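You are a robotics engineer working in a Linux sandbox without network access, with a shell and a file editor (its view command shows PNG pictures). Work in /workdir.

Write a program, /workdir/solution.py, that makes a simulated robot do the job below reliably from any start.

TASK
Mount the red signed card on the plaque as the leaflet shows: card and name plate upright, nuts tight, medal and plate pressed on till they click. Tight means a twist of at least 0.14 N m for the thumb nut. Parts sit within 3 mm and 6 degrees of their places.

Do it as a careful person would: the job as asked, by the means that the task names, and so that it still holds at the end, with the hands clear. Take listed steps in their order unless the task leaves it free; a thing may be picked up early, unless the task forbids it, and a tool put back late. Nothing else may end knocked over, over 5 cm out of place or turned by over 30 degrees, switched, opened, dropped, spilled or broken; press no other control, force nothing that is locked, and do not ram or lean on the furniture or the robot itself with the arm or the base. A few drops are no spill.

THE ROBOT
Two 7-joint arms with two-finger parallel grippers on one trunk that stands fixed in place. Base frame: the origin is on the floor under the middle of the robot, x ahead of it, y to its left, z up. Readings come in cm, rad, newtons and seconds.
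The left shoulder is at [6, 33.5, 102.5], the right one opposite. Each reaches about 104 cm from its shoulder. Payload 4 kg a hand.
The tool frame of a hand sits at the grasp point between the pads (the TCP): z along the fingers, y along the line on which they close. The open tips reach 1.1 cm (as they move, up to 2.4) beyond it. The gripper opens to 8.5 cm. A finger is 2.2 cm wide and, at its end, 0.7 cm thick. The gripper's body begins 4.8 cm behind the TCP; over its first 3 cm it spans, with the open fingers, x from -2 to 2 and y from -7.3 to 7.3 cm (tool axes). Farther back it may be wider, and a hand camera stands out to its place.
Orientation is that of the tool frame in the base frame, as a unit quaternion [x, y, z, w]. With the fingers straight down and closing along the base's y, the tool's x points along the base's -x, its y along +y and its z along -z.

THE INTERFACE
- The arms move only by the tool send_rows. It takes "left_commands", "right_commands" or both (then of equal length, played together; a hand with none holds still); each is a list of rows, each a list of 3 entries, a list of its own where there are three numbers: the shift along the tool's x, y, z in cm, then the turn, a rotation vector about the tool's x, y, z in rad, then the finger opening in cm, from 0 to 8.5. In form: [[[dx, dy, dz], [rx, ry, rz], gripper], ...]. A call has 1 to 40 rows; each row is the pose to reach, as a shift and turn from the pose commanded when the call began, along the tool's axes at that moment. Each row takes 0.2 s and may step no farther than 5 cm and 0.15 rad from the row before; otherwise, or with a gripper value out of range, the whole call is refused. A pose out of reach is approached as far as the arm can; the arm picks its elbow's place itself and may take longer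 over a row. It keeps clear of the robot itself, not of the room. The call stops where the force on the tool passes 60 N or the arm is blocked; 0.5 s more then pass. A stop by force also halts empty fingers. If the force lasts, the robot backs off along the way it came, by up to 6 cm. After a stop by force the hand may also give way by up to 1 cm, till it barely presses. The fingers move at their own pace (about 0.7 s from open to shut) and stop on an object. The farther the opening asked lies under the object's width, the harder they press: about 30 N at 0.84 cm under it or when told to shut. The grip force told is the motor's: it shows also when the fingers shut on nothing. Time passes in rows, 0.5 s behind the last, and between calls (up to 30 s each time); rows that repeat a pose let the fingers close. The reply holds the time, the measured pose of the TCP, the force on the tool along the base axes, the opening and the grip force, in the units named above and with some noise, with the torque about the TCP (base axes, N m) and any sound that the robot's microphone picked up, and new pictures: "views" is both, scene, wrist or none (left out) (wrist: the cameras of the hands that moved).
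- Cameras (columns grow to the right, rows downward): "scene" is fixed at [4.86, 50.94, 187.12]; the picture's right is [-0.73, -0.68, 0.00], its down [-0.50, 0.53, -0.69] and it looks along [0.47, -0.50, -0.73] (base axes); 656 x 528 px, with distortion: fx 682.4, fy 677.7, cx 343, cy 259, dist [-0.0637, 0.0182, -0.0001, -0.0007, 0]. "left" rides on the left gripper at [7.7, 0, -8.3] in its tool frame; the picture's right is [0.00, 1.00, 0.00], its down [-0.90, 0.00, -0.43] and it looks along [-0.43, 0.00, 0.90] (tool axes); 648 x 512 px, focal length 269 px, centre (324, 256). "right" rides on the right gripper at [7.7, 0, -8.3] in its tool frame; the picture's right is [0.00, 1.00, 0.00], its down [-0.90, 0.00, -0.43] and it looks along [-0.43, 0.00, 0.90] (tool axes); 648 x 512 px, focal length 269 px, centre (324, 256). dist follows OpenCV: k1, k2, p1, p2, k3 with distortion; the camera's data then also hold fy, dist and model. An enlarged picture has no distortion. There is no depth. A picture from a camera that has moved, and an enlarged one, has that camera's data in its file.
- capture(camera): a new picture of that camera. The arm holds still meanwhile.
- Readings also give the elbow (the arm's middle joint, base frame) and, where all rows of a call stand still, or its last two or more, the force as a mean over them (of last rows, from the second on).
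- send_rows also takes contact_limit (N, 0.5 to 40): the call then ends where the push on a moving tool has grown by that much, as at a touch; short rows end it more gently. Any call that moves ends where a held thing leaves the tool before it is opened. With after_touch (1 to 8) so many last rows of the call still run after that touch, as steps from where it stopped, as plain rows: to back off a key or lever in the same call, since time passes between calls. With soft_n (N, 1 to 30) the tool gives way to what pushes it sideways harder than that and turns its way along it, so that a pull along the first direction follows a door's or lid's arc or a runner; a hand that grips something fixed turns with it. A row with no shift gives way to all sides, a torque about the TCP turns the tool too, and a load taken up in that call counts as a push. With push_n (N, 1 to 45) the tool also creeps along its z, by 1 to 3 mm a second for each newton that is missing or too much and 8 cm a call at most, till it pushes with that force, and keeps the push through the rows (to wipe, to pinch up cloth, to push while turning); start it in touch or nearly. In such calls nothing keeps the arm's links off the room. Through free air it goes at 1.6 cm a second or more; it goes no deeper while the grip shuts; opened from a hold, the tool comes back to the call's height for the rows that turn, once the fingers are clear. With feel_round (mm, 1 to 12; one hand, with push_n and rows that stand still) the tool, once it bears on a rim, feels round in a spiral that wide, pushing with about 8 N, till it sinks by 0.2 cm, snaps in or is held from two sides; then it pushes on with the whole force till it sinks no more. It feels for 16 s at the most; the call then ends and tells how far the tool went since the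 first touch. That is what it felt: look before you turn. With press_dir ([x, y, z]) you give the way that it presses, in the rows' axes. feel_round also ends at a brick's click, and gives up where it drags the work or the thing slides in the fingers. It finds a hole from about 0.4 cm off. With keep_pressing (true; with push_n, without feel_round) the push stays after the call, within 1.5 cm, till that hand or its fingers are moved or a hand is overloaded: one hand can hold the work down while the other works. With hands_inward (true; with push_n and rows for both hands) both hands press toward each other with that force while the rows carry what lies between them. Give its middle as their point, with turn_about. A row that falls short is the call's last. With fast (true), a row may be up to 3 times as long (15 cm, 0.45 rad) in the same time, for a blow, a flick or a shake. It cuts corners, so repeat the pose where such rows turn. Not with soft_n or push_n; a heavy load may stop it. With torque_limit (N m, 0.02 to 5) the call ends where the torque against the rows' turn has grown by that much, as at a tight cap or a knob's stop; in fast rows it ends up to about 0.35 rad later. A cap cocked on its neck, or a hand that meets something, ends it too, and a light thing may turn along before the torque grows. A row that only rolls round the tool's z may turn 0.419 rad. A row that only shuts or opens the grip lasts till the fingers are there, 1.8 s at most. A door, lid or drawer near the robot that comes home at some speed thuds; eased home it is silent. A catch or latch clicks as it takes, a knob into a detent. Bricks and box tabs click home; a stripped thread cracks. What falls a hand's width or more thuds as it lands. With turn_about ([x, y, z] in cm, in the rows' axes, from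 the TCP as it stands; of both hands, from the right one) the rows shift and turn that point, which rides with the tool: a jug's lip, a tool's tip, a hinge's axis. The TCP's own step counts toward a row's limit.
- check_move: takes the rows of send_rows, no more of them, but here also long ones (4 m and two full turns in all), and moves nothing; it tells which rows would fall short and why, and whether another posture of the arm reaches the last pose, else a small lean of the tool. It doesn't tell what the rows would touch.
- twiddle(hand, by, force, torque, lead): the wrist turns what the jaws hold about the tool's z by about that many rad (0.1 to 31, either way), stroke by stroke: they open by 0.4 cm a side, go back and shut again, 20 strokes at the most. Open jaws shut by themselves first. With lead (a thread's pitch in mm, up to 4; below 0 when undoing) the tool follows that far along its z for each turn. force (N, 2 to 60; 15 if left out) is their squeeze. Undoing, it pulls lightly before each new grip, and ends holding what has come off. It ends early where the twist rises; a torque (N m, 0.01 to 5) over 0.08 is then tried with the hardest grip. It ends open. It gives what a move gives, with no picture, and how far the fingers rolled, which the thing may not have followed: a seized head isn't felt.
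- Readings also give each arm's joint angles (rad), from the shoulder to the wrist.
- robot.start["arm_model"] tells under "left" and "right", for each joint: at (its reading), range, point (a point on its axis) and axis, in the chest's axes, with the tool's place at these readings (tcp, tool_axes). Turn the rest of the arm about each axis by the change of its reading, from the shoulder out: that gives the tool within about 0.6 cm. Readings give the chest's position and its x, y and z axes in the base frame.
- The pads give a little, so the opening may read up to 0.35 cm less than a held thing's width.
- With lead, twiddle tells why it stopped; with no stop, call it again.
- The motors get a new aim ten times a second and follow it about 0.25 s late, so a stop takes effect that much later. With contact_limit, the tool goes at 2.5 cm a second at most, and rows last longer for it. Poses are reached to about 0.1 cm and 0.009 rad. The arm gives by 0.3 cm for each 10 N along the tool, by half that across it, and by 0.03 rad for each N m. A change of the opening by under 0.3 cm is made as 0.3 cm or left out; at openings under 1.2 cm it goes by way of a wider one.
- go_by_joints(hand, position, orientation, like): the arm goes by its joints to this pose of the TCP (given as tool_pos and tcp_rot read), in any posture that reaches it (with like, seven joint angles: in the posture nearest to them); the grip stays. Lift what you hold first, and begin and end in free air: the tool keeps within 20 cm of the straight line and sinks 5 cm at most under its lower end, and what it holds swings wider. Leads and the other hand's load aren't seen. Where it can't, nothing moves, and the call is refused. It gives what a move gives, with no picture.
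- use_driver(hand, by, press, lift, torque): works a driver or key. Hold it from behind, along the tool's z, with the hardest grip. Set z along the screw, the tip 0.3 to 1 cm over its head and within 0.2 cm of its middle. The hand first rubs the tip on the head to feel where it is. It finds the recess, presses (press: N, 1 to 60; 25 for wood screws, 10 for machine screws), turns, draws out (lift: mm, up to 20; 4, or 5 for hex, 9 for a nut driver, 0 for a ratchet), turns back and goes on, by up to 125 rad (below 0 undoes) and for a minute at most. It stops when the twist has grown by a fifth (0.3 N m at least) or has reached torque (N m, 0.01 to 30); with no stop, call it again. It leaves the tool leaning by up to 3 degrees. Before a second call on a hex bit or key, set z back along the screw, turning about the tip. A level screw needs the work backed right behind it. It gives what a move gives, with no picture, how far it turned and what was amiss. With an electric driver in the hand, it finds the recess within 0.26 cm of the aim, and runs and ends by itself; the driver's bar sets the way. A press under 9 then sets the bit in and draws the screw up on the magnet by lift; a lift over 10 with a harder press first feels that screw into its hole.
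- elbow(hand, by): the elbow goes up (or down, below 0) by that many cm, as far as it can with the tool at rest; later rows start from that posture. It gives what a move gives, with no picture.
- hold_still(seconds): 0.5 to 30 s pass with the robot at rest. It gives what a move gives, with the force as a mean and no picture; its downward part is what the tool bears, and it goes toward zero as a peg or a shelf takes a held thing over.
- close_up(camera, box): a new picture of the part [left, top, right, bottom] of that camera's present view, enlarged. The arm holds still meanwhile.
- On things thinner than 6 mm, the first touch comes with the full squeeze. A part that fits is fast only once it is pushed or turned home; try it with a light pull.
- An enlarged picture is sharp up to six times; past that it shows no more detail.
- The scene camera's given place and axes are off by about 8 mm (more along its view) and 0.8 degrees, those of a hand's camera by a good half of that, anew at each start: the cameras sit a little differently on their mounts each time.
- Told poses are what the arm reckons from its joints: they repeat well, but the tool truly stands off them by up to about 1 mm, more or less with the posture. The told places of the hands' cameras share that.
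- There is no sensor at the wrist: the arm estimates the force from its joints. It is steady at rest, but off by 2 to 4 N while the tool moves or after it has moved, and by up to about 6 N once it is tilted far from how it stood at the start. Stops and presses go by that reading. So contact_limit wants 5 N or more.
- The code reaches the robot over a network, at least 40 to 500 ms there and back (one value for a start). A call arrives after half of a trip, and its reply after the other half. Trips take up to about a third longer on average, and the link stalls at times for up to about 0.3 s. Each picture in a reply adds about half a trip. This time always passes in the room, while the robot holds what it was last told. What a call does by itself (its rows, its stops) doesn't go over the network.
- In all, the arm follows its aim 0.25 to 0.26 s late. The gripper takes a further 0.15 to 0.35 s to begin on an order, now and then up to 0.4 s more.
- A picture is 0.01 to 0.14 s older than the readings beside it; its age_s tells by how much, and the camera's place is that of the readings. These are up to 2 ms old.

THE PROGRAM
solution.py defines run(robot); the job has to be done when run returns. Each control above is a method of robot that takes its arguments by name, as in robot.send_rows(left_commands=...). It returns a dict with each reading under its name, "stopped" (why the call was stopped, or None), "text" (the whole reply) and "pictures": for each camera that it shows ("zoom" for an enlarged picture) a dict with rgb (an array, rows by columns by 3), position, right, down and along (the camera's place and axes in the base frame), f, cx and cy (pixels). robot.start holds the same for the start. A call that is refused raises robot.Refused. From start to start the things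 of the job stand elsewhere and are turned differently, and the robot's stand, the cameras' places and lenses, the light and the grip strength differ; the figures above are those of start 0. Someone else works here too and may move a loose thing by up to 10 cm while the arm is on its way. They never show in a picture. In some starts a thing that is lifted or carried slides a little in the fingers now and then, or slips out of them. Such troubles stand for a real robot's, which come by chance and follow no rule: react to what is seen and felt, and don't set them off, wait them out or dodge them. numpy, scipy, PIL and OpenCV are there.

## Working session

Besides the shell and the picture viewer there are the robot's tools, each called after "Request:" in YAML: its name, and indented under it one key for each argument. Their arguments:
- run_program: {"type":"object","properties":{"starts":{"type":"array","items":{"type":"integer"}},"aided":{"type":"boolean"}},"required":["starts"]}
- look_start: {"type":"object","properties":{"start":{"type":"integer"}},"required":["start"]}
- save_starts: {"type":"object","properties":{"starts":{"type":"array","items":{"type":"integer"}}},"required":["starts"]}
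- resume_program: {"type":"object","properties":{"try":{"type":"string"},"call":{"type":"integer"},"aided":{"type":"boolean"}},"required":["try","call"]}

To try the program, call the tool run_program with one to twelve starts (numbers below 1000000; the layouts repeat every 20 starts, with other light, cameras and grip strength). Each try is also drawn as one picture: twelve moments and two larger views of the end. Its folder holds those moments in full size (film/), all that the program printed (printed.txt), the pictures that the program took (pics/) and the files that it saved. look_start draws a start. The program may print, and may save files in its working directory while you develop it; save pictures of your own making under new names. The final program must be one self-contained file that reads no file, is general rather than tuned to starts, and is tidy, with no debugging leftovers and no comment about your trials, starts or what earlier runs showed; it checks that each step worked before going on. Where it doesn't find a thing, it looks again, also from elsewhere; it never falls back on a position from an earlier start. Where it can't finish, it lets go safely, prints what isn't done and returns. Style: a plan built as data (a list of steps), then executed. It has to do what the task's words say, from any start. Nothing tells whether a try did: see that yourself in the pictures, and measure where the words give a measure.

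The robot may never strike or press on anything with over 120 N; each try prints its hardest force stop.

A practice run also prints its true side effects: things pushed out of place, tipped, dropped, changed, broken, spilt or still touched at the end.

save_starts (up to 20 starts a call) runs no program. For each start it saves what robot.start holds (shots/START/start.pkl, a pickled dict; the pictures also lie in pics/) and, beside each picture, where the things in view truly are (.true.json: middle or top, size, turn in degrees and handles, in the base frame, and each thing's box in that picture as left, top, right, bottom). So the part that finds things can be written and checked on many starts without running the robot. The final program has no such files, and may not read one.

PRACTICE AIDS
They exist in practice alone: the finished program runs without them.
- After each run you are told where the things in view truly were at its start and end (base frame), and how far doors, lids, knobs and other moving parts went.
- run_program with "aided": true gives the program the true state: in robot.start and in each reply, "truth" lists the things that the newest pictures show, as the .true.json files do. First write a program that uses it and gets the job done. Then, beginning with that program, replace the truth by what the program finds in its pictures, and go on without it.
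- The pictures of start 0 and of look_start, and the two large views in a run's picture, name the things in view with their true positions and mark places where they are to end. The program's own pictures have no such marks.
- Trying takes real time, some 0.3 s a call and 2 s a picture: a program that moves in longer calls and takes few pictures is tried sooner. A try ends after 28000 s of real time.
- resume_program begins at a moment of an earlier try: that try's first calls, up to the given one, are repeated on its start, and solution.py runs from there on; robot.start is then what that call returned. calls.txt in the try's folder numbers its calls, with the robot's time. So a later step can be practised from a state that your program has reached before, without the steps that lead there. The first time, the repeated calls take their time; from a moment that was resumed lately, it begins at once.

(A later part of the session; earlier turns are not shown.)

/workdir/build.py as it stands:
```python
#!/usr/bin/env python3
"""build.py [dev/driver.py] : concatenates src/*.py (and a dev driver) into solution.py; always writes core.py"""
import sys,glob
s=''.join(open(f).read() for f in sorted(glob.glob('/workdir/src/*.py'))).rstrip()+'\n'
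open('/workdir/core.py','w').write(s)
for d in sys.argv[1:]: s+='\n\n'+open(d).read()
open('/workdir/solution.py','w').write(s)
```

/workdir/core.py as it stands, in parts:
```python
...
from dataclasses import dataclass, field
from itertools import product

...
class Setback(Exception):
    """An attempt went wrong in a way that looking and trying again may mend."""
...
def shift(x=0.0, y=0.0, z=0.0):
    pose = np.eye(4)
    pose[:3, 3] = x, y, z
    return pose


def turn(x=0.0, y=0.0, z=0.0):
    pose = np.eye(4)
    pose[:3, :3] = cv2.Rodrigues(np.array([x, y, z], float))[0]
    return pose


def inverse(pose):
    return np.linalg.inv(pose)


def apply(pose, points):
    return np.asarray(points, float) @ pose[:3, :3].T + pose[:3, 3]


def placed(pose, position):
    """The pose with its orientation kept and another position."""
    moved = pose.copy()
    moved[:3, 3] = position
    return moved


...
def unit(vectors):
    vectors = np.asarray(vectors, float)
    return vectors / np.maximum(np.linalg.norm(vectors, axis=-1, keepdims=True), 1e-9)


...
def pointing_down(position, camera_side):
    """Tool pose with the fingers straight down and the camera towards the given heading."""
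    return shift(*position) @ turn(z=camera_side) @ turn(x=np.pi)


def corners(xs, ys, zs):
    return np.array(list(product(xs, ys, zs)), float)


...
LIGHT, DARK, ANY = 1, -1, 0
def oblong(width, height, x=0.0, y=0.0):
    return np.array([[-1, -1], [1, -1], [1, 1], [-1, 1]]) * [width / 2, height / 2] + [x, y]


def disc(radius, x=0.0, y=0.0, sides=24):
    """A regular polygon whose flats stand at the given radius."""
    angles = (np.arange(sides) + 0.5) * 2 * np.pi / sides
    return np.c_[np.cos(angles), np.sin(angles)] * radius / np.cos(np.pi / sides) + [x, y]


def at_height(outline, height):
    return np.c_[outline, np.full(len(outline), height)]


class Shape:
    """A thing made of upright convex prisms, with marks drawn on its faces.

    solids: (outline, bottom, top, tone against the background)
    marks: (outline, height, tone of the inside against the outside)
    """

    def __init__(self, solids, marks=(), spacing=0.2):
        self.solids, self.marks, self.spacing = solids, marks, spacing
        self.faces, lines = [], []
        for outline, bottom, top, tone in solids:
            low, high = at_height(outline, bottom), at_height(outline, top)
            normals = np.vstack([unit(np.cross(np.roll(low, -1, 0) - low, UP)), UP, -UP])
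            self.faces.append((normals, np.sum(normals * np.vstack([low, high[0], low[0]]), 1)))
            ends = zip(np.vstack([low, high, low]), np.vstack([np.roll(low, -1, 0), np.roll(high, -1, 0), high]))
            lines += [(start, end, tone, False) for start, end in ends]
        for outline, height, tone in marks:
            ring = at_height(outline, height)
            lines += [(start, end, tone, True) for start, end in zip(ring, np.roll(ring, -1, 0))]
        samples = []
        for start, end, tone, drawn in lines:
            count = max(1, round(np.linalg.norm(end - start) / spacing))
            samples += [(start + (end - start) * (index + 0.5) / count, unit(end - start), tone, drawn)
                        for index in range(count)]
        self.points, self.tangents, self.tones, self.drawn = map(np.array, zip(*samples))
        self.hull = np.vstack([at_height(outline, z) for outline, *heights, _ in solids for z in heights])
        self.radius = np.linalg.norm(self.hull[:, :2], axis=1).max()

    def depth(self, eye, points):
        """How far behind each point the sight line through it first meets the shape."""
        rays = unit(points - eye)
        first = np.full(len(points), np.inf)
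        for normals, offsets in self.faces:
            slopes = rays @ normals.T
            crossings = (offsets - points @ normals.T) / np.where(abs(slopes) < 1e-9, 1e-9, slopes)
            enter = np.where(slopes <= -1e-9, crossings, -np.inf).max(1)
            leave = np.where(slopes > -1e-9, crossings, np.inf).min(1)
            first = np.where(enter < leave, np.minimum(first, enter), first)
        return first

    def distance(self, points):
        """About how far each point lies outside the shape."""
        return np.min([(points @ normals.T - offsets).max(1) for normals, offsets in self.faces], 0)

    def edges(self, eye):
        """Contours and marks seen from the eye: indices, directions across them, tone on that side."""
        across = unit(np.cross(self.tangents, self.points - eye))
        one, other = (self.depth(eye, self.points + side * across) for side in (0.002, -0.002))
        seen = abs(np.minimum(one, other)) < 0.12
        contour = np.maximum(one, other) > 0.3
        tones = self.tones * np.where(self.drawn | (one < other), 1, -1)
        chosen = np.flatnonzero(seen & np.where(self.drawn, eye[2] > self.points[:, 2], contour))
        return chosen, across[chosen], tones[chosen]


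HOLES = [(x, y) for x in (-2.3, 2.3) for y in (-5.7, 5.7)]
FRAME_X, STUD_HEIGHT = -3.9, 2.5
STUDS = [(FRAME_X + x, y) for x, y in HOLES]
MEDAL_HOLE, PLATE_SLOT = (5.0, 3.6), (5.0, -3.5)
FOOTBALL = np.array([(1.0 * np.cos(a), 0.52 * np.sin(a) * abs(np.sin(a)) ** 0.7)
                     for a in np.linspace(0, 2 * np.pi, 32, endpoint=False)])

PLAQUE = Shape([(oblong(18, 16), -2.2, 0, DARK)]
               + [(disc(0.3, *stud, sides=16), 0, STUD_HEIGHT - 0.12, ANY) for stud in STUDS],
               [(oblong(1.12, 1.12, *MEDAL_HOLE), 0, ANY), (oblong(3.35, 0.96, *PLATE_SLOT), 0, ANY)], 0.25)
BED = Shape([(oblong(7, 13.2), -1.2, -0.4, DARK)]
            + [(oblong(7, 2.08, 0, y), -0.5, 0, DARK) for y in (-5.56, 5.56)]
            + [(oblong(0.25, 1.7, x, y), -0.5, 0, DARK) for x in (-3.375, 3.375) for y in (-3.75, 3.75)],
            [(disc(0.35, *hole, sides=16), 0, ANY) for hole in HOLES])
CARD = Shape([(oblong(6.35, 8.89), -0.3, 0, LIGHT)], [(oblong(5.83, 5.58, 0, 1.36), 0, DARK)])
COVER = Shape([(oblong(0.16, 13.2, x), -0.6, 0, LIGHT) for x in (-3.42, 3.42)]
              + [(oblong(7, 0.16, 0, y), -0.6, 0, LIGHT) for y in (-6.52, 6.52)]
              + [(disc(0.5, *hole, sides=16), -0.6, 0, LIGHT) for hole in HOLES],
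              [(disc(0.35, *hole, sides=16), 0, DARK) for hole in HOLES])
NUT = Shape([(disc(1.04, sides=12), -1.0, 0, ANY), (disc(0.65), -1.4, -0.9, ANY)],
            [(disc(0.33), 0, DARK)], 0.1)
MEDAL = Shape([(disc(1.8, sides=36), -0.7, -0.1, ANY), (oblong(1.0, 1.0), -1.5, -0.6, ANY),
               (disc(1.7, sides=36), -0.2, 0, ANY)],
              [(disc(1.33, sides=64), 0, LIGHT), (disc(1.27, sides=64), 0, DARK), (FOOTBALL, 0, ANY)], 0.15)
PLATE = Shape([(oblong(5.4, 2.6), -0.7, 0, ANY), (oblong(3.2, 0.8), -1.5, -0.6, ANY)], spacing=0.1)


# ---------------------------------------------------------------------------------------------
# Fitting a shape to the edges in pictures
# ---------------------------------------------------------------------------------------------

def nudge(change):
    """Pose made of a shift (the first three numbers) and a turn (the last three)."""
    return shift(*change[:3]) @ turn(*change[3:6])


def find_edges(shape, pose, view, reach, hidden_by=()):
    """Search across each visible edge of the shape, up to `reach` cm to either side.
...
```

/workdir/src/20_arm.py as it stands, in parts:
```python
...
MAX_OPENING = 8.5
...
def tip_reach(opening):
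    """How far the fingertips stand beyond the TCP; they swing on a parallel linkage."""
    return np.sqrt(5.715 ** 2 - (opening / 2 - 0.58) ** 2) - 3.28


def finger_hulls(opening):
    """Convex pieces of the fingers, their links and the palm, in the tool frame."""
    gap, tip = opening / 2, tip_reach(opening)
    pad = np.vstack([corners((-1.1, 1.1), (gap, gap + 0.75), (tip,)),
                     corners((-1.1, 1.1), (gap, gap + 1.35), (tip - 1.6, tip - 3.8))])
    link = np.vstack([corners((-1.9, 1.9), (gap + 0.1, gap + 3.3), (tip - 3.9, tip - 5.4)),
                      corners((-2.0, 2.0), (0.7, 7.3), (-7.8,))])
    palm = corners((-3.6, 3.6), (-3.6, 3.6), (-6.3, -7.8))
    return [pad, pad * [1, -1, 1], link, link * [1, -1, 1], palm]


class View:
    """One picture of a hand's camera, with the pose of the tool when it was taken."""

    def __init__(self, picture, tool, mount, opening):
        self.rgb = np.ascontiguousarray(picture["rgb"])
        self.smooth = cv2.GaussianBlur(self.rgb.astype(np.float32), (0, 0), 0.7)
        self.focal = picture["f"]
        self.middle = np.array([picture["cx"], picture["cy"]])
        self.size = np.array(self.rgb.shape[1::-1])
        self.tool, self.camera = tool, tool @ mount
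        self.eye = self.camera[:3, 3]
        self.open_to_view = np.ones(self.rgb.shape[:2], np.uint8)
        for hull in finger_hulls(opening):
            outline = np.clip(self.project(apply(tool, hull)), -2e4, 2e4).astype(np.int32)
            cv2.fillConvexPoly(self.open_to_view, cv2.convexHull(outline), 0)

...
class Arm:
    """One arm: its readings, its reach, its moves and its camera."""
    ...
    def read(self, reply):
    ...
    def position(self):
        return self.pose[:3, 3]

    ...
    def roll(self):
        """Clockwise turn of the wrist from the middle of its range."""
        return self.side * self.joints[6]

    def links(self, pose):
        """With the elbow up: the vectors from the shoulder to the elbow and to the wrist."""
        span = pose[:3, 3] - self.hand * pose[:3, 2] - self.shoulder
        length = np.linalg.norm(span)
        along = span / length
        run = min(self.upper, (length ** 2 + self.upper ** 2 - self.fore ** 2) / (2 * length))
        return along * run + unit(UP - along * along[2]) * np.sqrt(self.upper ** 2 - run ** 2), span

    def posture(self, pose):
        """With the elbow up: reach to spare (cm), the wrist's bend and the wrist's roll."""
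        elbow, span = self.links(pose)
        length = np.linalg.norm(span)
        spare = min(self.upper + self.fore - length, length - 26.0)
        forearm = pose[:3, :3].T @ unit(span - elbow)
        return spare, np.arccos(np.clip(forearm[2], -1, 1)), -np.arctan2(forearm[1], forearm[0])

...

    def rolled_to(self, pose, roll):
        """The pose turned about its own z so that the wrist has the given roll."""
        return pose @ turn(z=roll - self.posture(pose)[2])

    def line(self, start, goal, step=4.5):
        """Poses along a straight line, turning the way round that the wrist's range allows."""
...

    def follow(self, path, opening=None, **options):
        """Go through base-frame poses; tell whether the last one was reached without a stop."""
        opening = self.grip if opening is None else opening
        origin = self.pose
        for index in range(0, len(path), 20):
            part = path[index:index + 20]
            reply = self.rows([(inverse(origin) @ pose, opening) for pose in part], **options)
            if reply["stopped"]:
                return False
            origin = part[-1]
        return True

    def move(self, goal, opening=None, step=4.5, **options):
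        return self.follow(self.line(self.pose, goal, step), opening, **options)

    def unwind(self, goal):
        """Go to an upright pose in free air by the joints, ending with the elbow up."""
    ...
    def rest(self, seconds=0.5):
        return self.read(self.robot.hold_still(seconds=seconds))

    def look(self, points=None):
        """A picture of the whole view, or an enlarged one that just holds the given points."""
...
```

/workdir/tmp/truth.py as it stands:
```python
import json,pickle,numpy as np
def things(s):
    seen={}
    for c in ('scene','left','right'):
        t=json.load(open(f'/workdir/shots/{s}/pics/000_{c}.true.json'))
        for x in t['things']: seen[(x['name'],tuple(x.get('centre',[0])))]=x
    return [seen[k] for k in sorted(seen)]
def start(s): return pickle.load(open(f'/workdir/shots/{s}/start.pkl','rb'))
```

View /workdir/tmp/a.png

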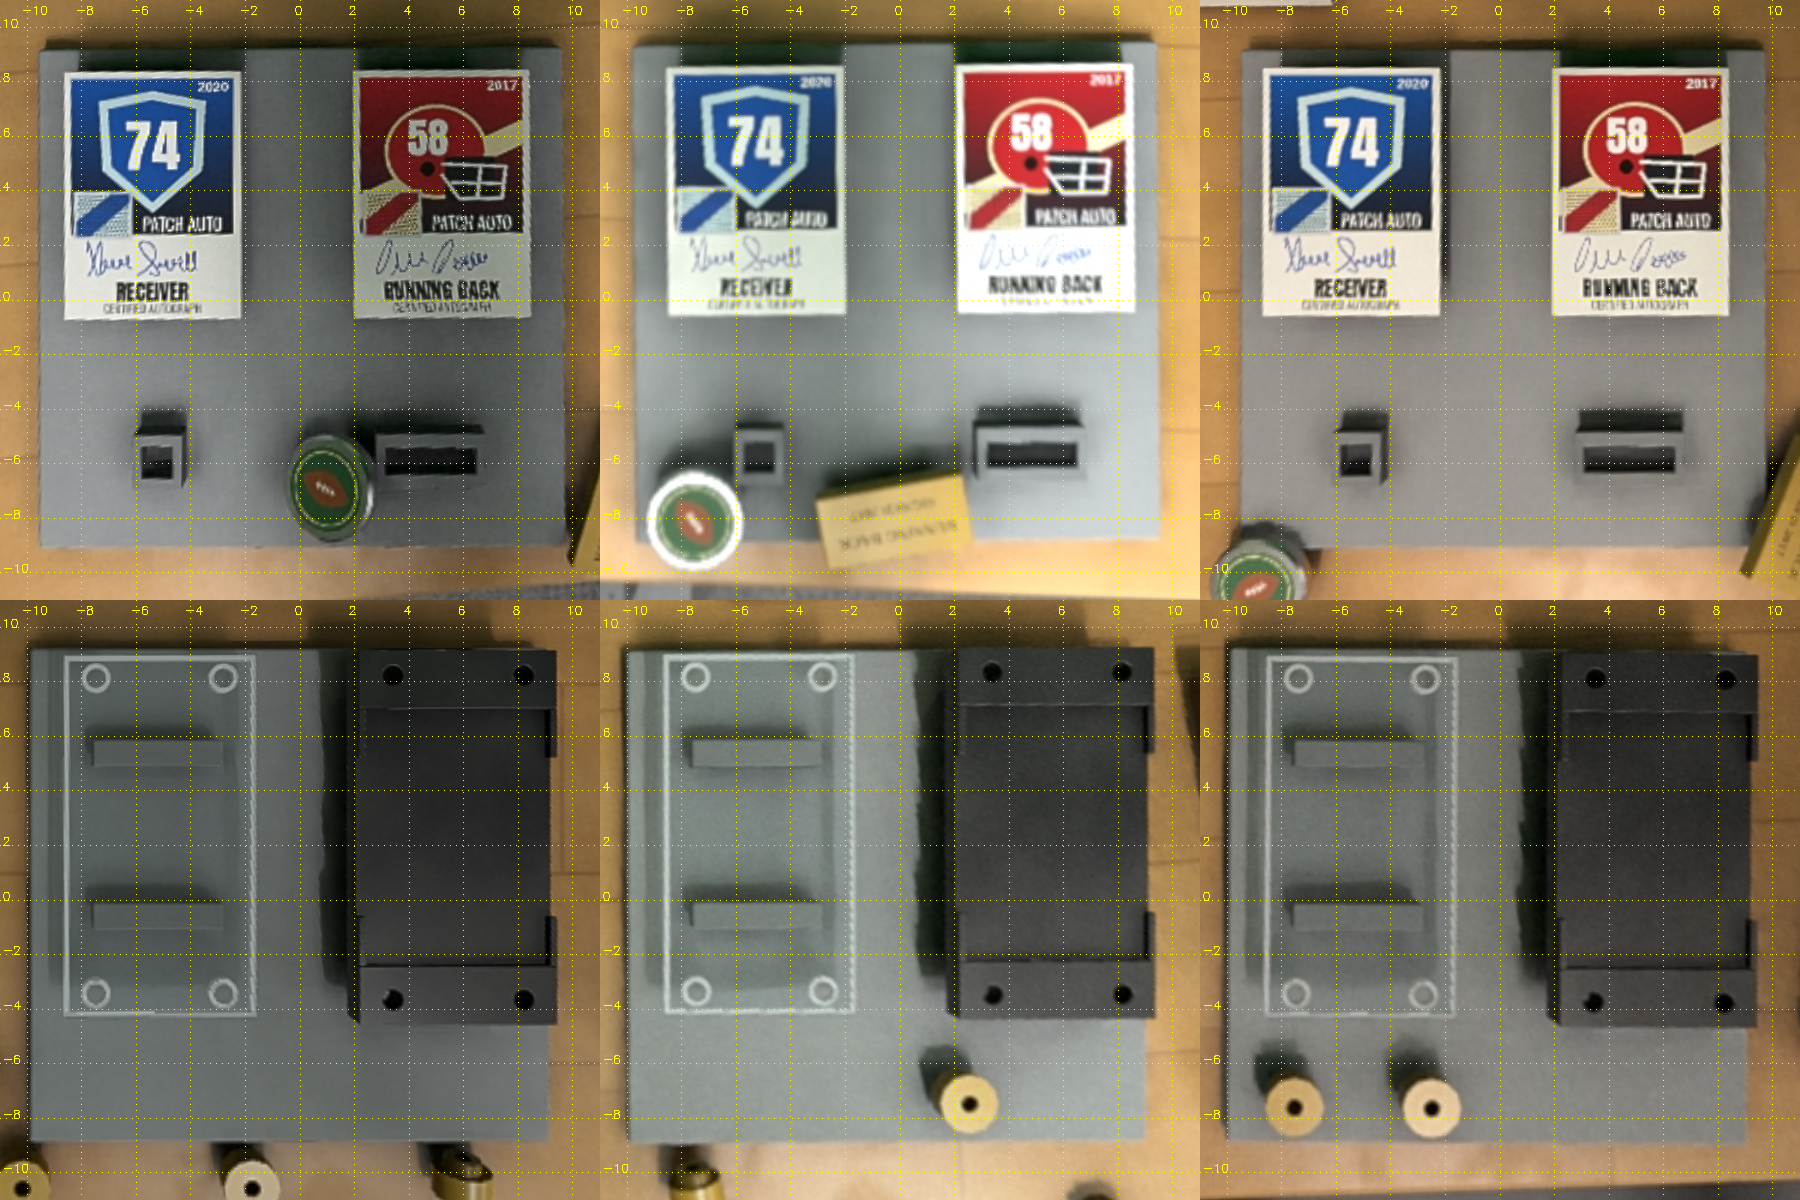

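```bash
cd /workdir && python3 - <<'EOF'
s=open('src/30_shapes.py').read()
s=s[:s.index('HOLES = [')]+'''HOLES = [(x, y) for x in (-2.3, 2.3) for y in (-5.7, 5.7)]
FRAME_X, STUD_HEIGHT = -4.0, 2.5
STUDS = [(FRAME_X + x, y) for x, y in HOLES]
MEDAL_HOLE, PLATE_SLOT = (5.0, 3.6), (5.0, -3.6)
HALF_BALL = np.array([(-1.005 * u, 0.58 * (1 - u ** 2)) for u in np.linspace(-1, 1, 13)[:-1]])
FOOTBALL = np.vstack([HALF_BALL, -HALF_BALL])

PLAQUE = Shape([(oblong(18, 16), -2.2, 0, DARK)]
               + [(disc(0.3, *stud, sides=16), 0, STUD_HEIGHT - 0.06, ANY) for stud in STUDS],
               [(oblong(1.1, 1.1, *MEDAL_HOLE), 0, DARK), (oblong(3.3, 0.9, *PLATE_SLOT), 0, DARK)], 0.25)
BED = Shape([(oblong(7, 13.2), -1.2, -0.4, DARK)]
            + [(oblong(7, 2.08, 0, y), -0.5, 0, DARK) for y in (-5.56, 5.56)]
            + [(oblong(0.25, 1.7, x, y), -0.5, 0, DARK) for x in (-3.375, 3.375) for y in (-3.75, 3.75)],
            [(disc(0.35, *hole, sides=16), 0, ANY) for hole in HOLES])
CARD = Shape([(oblong(6.35, 8.89), -0.3, 0, None)],
             [(oblong(6.35, 8.89), 0, LIGHT), (oblong(5.84, 5.58, 0, 1.395), 0, DARK)])
COVER = Shape([(oblong(0.16, 13.04, x), -0.52, -0.08, LIGHT) for x in (-3.37, 3.37)]
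              + [(oblong(6.9, 0.16, 0, y), -0.52, -0.08, LIGHT) for y in (-6.44, 6.44)]
              + [(disc(0.51, *hole, sides=16), -0.52, -0.08, LIGHT) for hole in HOLES]
              + [(oblong(7, 13.2), -0.6, 0, None)],
              [(disc(0.35, *hole, sides=16), -0.08, DARK) for hole in HOLES])
NUT = Shape([(disc(1.02, sides=12), -1.0, 0, ANY), (disc(0.65), -1.4, -0.9, ANY)],
            [(disc(0.33), 0, DARK)], 0.1)
MEDAL = Shape([(disc(1.8, sides=36), -0.7, -0.15, ANY), (oblong(1.0, 1.0), -1.5, -0.6, ANY),
               (disc(1.68, sides=36), -0.2, 0, ANY)],
              [(disc(1.27, sides=64), 0, LIGHT), (disc(1.2, sides=64), 0, DARK), (FOOTBALL, 0, ANY)], 0.15)
PLATE = Shape([(oblong(5.39, 2.59), -0.7, 0, ANY), (oblong(3.2, 0.8), -1.5, -0.6, ANY)], spacing=0.1)
FRAME_REST = Shape([(oblong(20, 19), -0.8, 0, ANY)]
                   + [(oblong(4.7, 7.1, x, 2.4), 0, 1.2, None) for x in (-5.2, 5.2)], spacing=0.4)
CARD_REST = Shape([(oblong(20, 19), -0.8, 0, ANY), (oblong(1.9, 1.9, -5.1, -5.6), 0, 1.1, None),
                   (oblong(4.0, 1.7, 4.8, -5.6), 0, 1.1, None)]
                  + [(oblong(4.7, 6.0, x, 4.0), 0, 1.2, None) for x in (-5.2, 5.2)], spacing=0.4)
LEAFLET = Shape([(oblong(42, 29.7, 0, 14.85), -17, 0, None)], [(oblong(42, 29.7, 0, 14.85), 0, LIGHT)], 0.5)
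LEAFLET_SLOPE = 1.10


'''
s=s.replace('''    solids: (outline, bottom, top, tone against the background)
''','''    solids: (outline, bottom, top, tone against the background or None if its edges do not show)
''')
s=s.replace('''        self.faces, lines = [], []
''','''        self.faces, self.opaque, lines = [], [], []
''')
s=s.replace('''            ends = zip(np.vstack([low, high, low]), np.vstack([np.roll(low, -1, 0), np.roll(high, -1, 0), high]))
            lines += [(start, end, tone, False) for start, end in ends]
''','''            if tone is not None:
                self.opaque.append(self.faces[-1])
                ends = np.vstack([np.roll(low, -1, 0), np.roll(high, -1, 0), high])
                lines += [(start, end, tone, False) for start, end in zip(np.vstack([low, high, low]), ends)]
''')
s=s.replace('''        for normals, offsets in self.faces:
            slopes''','''        for normals, offsets in self.opaque or self.faces:
            slopes''')
s=s.replace('''        seen = abs(np.minimum(one, other)) < 0.12
''','''        seen = abs(np.minimum(one, other)) < 0.12
''')
open('src/30_shapes.py','w').write(s)

s=open('src/20_arm.py').read()
a=s.index('def finger_hulls'); b=s.index('class View')
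s=s[:a]+'''def hand_blocks(opening):
    """Fingers, links, palm, body and camera: each block by two rectangles (xs, ys, z), tool frame."""
    gap, tip = opening / 2, tip_reach(opening)
    finger = [(((-1.1, 1.1), (gap, gap + 0.75), tip), ((-1.1, 1.1), (gap, gap + 1.35), tip - 1.6)),
              (((-1.1, 1.1), (gap, gap + 1.35), tip - 1.6), ((-1.1, 1.1), (gap, gap + 1.35), tip - 3.9)),
              (((-1.9, 1.9), (gap + 0.1, gap + 3.3), tip - 3.9), ((-2, 2), (gap + 0.1, gap + 3.3), tip - 5.4)),
              (((-2, 2), (gap + 0.1, gap + 3.3), tip - 5.4), ((-2, 2), (0.7, 7.3), -7.8))]
    mirrored = [[(xs, (-ys[0], -ys[1]), z) for xs, ys, z in block] for block in finger]
    boxes = [((-3.6, 3.6), (-3.6, 3.6), -6.3, -7.8), ((-4, 4), (-4, 4), -7.8, -28),
             ((6, 10.2), (-1.6, 1.6), -8.2, -12.5), ((0, 8.3), (-4.7, 4.7), -13.5, -17.5),
             ((-6, 0), (-2, 2), -8.5, -13.5)]
    return finger + mirrored + [((xs, ys, front), (xs, ys, back)) for xs, ys, front, back in boxes]


@lru_cache(maxsize=64)
def hand_points(opening):
    """Points all over the hand, and the room each should keep: more the farther from the tips."""
    points = []
    for block in hand_blocks(opening):
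        grids = [corners(np.linspace(*xs, 4), np.linspace(*ys, 3), (z,)) for xs, ys, z in block]
        points += [*np.linspace(*grids, 4)]
    points = np.vstack(points)
    return points, 0.06 + 0.06 * (tip_reach(opening) - points[:, 2])


'''+s[b:]
s=s.replace('''        for hull in finger_hulls(opening):
''','''        for block in hand_blocks(opening)[:9]:
            hull = np.vstack([corners(xs, ys, (z,)) for xs, ys, z in block])
''')
a=s.index('    def follow(self'); 
s=s.replace('''    def rolled_to(self''','''    def within_reach(self, pose, margin=3.5):
        """The pose drawn towards the shoulder as far as the arm's length demands."""
        inward = unit((self.shoulder - pose[:3, 3]) * [1, 1, 0])
        for _ in range(80):
            if np.linalg.norm(self.links(pose)[1]) < self.upper + self.fore - margin:
                break
            pose = shift(*0.5 * inward) @ pose
        return pose

    def rolled_to(self''')
open('src/20_arm.py','w').write(s)
s=open('src/10_base.py').read()
s=s.replace("from itertools import product","from functools import lru_cache\nfrom itertools import product")
open('src/10_base.py','w').write(s)
EOF
cat > src/60_bench.py <<'EOF'
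# ---------------------------------------------------------------------------------------------
# What is on the table, and how the hands get about in it
# ---------------------------------------------------------------------------------------------

@dataclass(eq=False)
class Thing:
    kind: object
    pose: np.ndarray
    mounted: bool = False

    @property
    def middle(self):
        return apply(self.pose, [0, 0, self.kind.shape.hull[:, 2].min() / 2])


class Bench:
    """The table's height and the things last seen on it."""

    CRUISE = 7.0

    def __init__(self, table):
        self.table, self.things = table, []

    def all(self, kind):
        return [thing for thing in self.things if thing.kind is kind]

    def gaps(self, points, skip=()):
        """How far each point stays from the table and from the things on it."""
        gaps = points[:, 2] - self.table
        for thing in self.things:
            if thing not in skip:
                shape, local = thing.kind.shape, apply(inverse(thing.pose), points)
                near = np.all((local > shape.hull.min(0) - 3) & (local < shape.hull.max(0) + 3), 1)
                if near.any():
                    gaps[near] = np.minimum(gaps[near], shape.distance(local[near]))
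        return np.minimum(gaps, 3.0)

    def room(self, tool, opening, skip=(), load=None):
        """Room to spare around a hand and its load (points in the tool frame); below 0 it is too tight."""
        points, margins = hand_points(round(opening, 1))
        room = np.min(self.gaps(apply(tool, points), skip) - margins)
        return room if load is None else min(room, self.gaps(apply(tool, load), skip).min())

    def route(self, arm, goal, opening, skip=(), load=None):
        """A clear path between two poses in free air: straight, or over the things and round them."""
        points = np.vstack([hand_points(round(opening, 1))[0]] + ([] if load is None else [load]))

        def raised(pose, height, back):
            lift = self.table + height - apply(pose, points)[:, 2].min()
            return arm.within_reach(shift(-back, 0, max(lift, 0.0)) @ pose, 2.5)

        routes = [[goal]] + [[raised(arm.pose, height, 0), raised(arm.pose, height, back),
                              raised(goal, height, back), raised(goal, height, 0), goal]
                             for height in (self.CRUISE, 14.0, 28.0) for back in (0, 5, 10, 16)]
        wanted = min(1.0, *(self.room(end, opening, skip, load) - 0.1 for end in (arm.pose, goal)))
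        for stops in routes:
            legs = [(a, b) for a, b in zip([arm.pose] + stops, stops) if not np.allclose(a, b, atol=0.01)]
            probes = [pose for leg in legs for pose in arm.line(*leg, step=1.2)]
            if all(arm.posture(pose)[0] > 0.8 and self.room(pose, opening, skip, load) > wanted
                   for pose in probes):
                step = 4.5 if load is None else 3.0
                return [pose for a, b in legs for pose in arm.line(a, b, step) + [b]] or [goal]
        raise Setback("no clear way for the hand")

    def vantage(self, arm, target, height, aside):
        """A tool pose in free air from which the camera looks down on a point."""
        outward = np.arctan2(*(target - arm.shoulder)[1::-1])
        tool = pointing_down(target, outward) @ turn(y=0.35)
        eye = apply(shift(*target) @ turn(z=outward), [0.0, aside, height])
        tool = arm.within_reach(placed(tool, eye - tool[:3, :3] @ arm.mount[:3, 3]))
        for _ in range(30):
            if self.room(tool, MAX_OPENING) > 1.0:
                break
            tool = arm.within_reach(shift(-0.5, 0, 0.5) @ tool)
        return tool


EOF
./build.py
cat > dev/collect.py <<'EOF'
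import os,pickle,sys,time
from types import SimpleNamespace as NS
sys.path.insert(0,'/workdir/tmp')
from truth import things
def run(robot):
    s=int(os.getcwd().split('start')[-1]); T=things(s%20); t0=time.time()
    A={h:Arm(robot,h) for h in('left','right')}; log=[]
    get=lambda n:[t for t in T if t['name']==n]
    B=Bench(93.); tp=lambda t,dz:shift(*t['centre'])@turn(z=np.radians(t['yaw']))@shift(z=dz)
    P=np.array(get('walnut plaque')[0]['centre'])
    B.things.append(Thing(NS(shape=PLAQUE),tp(get('walnut plaque')[0],-.1)))
    for t in get('card plaque leaflet') or [dict(centre=[P[0]+20,P[1]+5,0],yaw=-90)]:
        B.things.append(Thing(NS(shape=LEAFLET),shift(t['centre'][0]-9.65,t['centre'][1],93)@turn(z=np.radians(t['yaw']))@turn(x=LEAFLET_SLOPE)))
    def rec(a,tag,pts=None):
        got=[]
        class Pr:
            Refused=robot.Refused
            def close_up(s,**k): got.append(robot.close_up(**k)); return got[0]
            def capture(s,**k): got.append(robot.capture(**k)); return got[0]
        a.rest(); a.robot=Pr(); a.look(pts); a.robot=robot; r=got[0]; p=list(r['pictures'].values())[0]
        log.append(dict(tag=tag,hand=a.name,tool=a.pose,opening=a.opening,pic=p,mount=a.mount,truth=r.get('truth'),q=a.joints))
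    def go(a,goal):
        try: ok=a.follow(B.route(a,goal,8.5))
        except Setback: print('NOROUTE',a.name,np.round(goal[:3,3],1)); return
        if not ok or np.linalg.norm(a.position-goal[:3,3])>0.4: print('SHORT',a.name,np.round(goal[:3,3],1),np.round(a.position-goal[:3,3],1),round(a.posture(goal)[0],1),a.joints,a.reply['stopped'])
        if abs(a.joints[2])>0.45:
            q=a.joints[2]; a.read(robot.elbow(hand=a.name,by=20))
            if abs(a.joints[2])>0.3: print('elbow',a.name,q,a.joints[2])
    home={h:pointing_down([30,a.side*33,118],0) for h,a in A.items()}
    for h,a in A.items():
        g=placed(a.pose,[min(a.position[0],33),np.clip(a.position[1],-33,33),max(a.position[2],118)])
        if abs(a.position[1])>36: a.move(a.rolled_to(g,np.clip(a.roll,-2.8,2.8)))
        if not a.unwind(home[h]) or np.linalg.norm(a.position-home[h][:3,3])>1: print('HOME',h,a.position,a.reply['stopped'])
    for h,a in A.items():
        for y in(33,11):
            tool=pointing_down([0,0,0],0)@turn(y=.44); tool=placed(tool,np.array([48,a.side*y,137])-tool[:3,:3]@a.mount[:3,3])
            go(a,tool); rec(a,'survey',corners((23,73),(a.side*y-26,a.side*y+26),(93,)))
        t=get('acrylic cover')[0] if h=='left' else min(get('signed card'),key=lambda t:t['centre'][1])
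        X=np.array(t['centre']); rad=9 if h=='left' else 7
        base=a.within_reach(pointing_down(X+[0,0,12],0),5)
        for roll,rx,ry,dx,dy in[(-2.1,0,0,0,0),(0,0,0,0,0),(2.1,0,0,0,0),(0,0,.4,-3,0),(0,.3,.15,-3,-5),(0,-.3,.15,-3,5)]:
            g=a.rolled_to(base,roll)@shift(dx,dy,0)@turn(rx,ry,0)
            go(a,a.within_reach(g)); rec(a,'cal',apply(shift(*X),corners((-rad,rad),(-rad,rad),(0,))))
        names=['card bed','acrylic cover','thumb nut','walnut plaque'] if h=='left' else ['walnut plaque','signed card','football medal','name plate']
        for n in names:
            for t in get(n):
                if n=='signed card' and t['centre'][1]>np.mean([u['centre'][1] for u in get(n)]): continue
                X=np.array(t['centre']); rad=np.linalg.norm(t['size'][:2])/2+1.2; big=rad>5
                for sd in(-1,1):
                    H=17 if not big else 20 if rad<10 else 24
                    go(a,B.vantage(a,X,H,sd*H*.28)); rec(a,(n,tuple(t['centre'])),apply(shift(*X),at_height(disc(rad),0)))
        go(a,home[h])
    print('real',round(time.time()-t0),'clock',a.reply['clock'])
    pickle.dump(log,open(f'/workdir/data/d{s}.pkl','wb'))
EOF
./build.py dev/collect.py; python3 -c "
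import core; from core import *
import time
p,m=hand_points(8.5); print(len(p))
print(pointing_down([0,0,0],0)@turn(y=.44))
"; df -h /workdir | tail -1
```

```text
624
[[ 9.04751663e-01  0.00000000e+00  4.25939465e-01  0.00000000e+00]
 [ 5.21625403e-17 -1.00000000e+00 -1.10800123e-16  0.00000000e+00]
 [ 4.25939465e-01  1.22464680e-16 -9.04751663e-01  0.00000000e+00]
 [ 0.00000000e+00  0.00000000e+00  0.00000000e+00  1.00000000e+00]]
/dev/vda        252G  2.2G   79G   3% /
```

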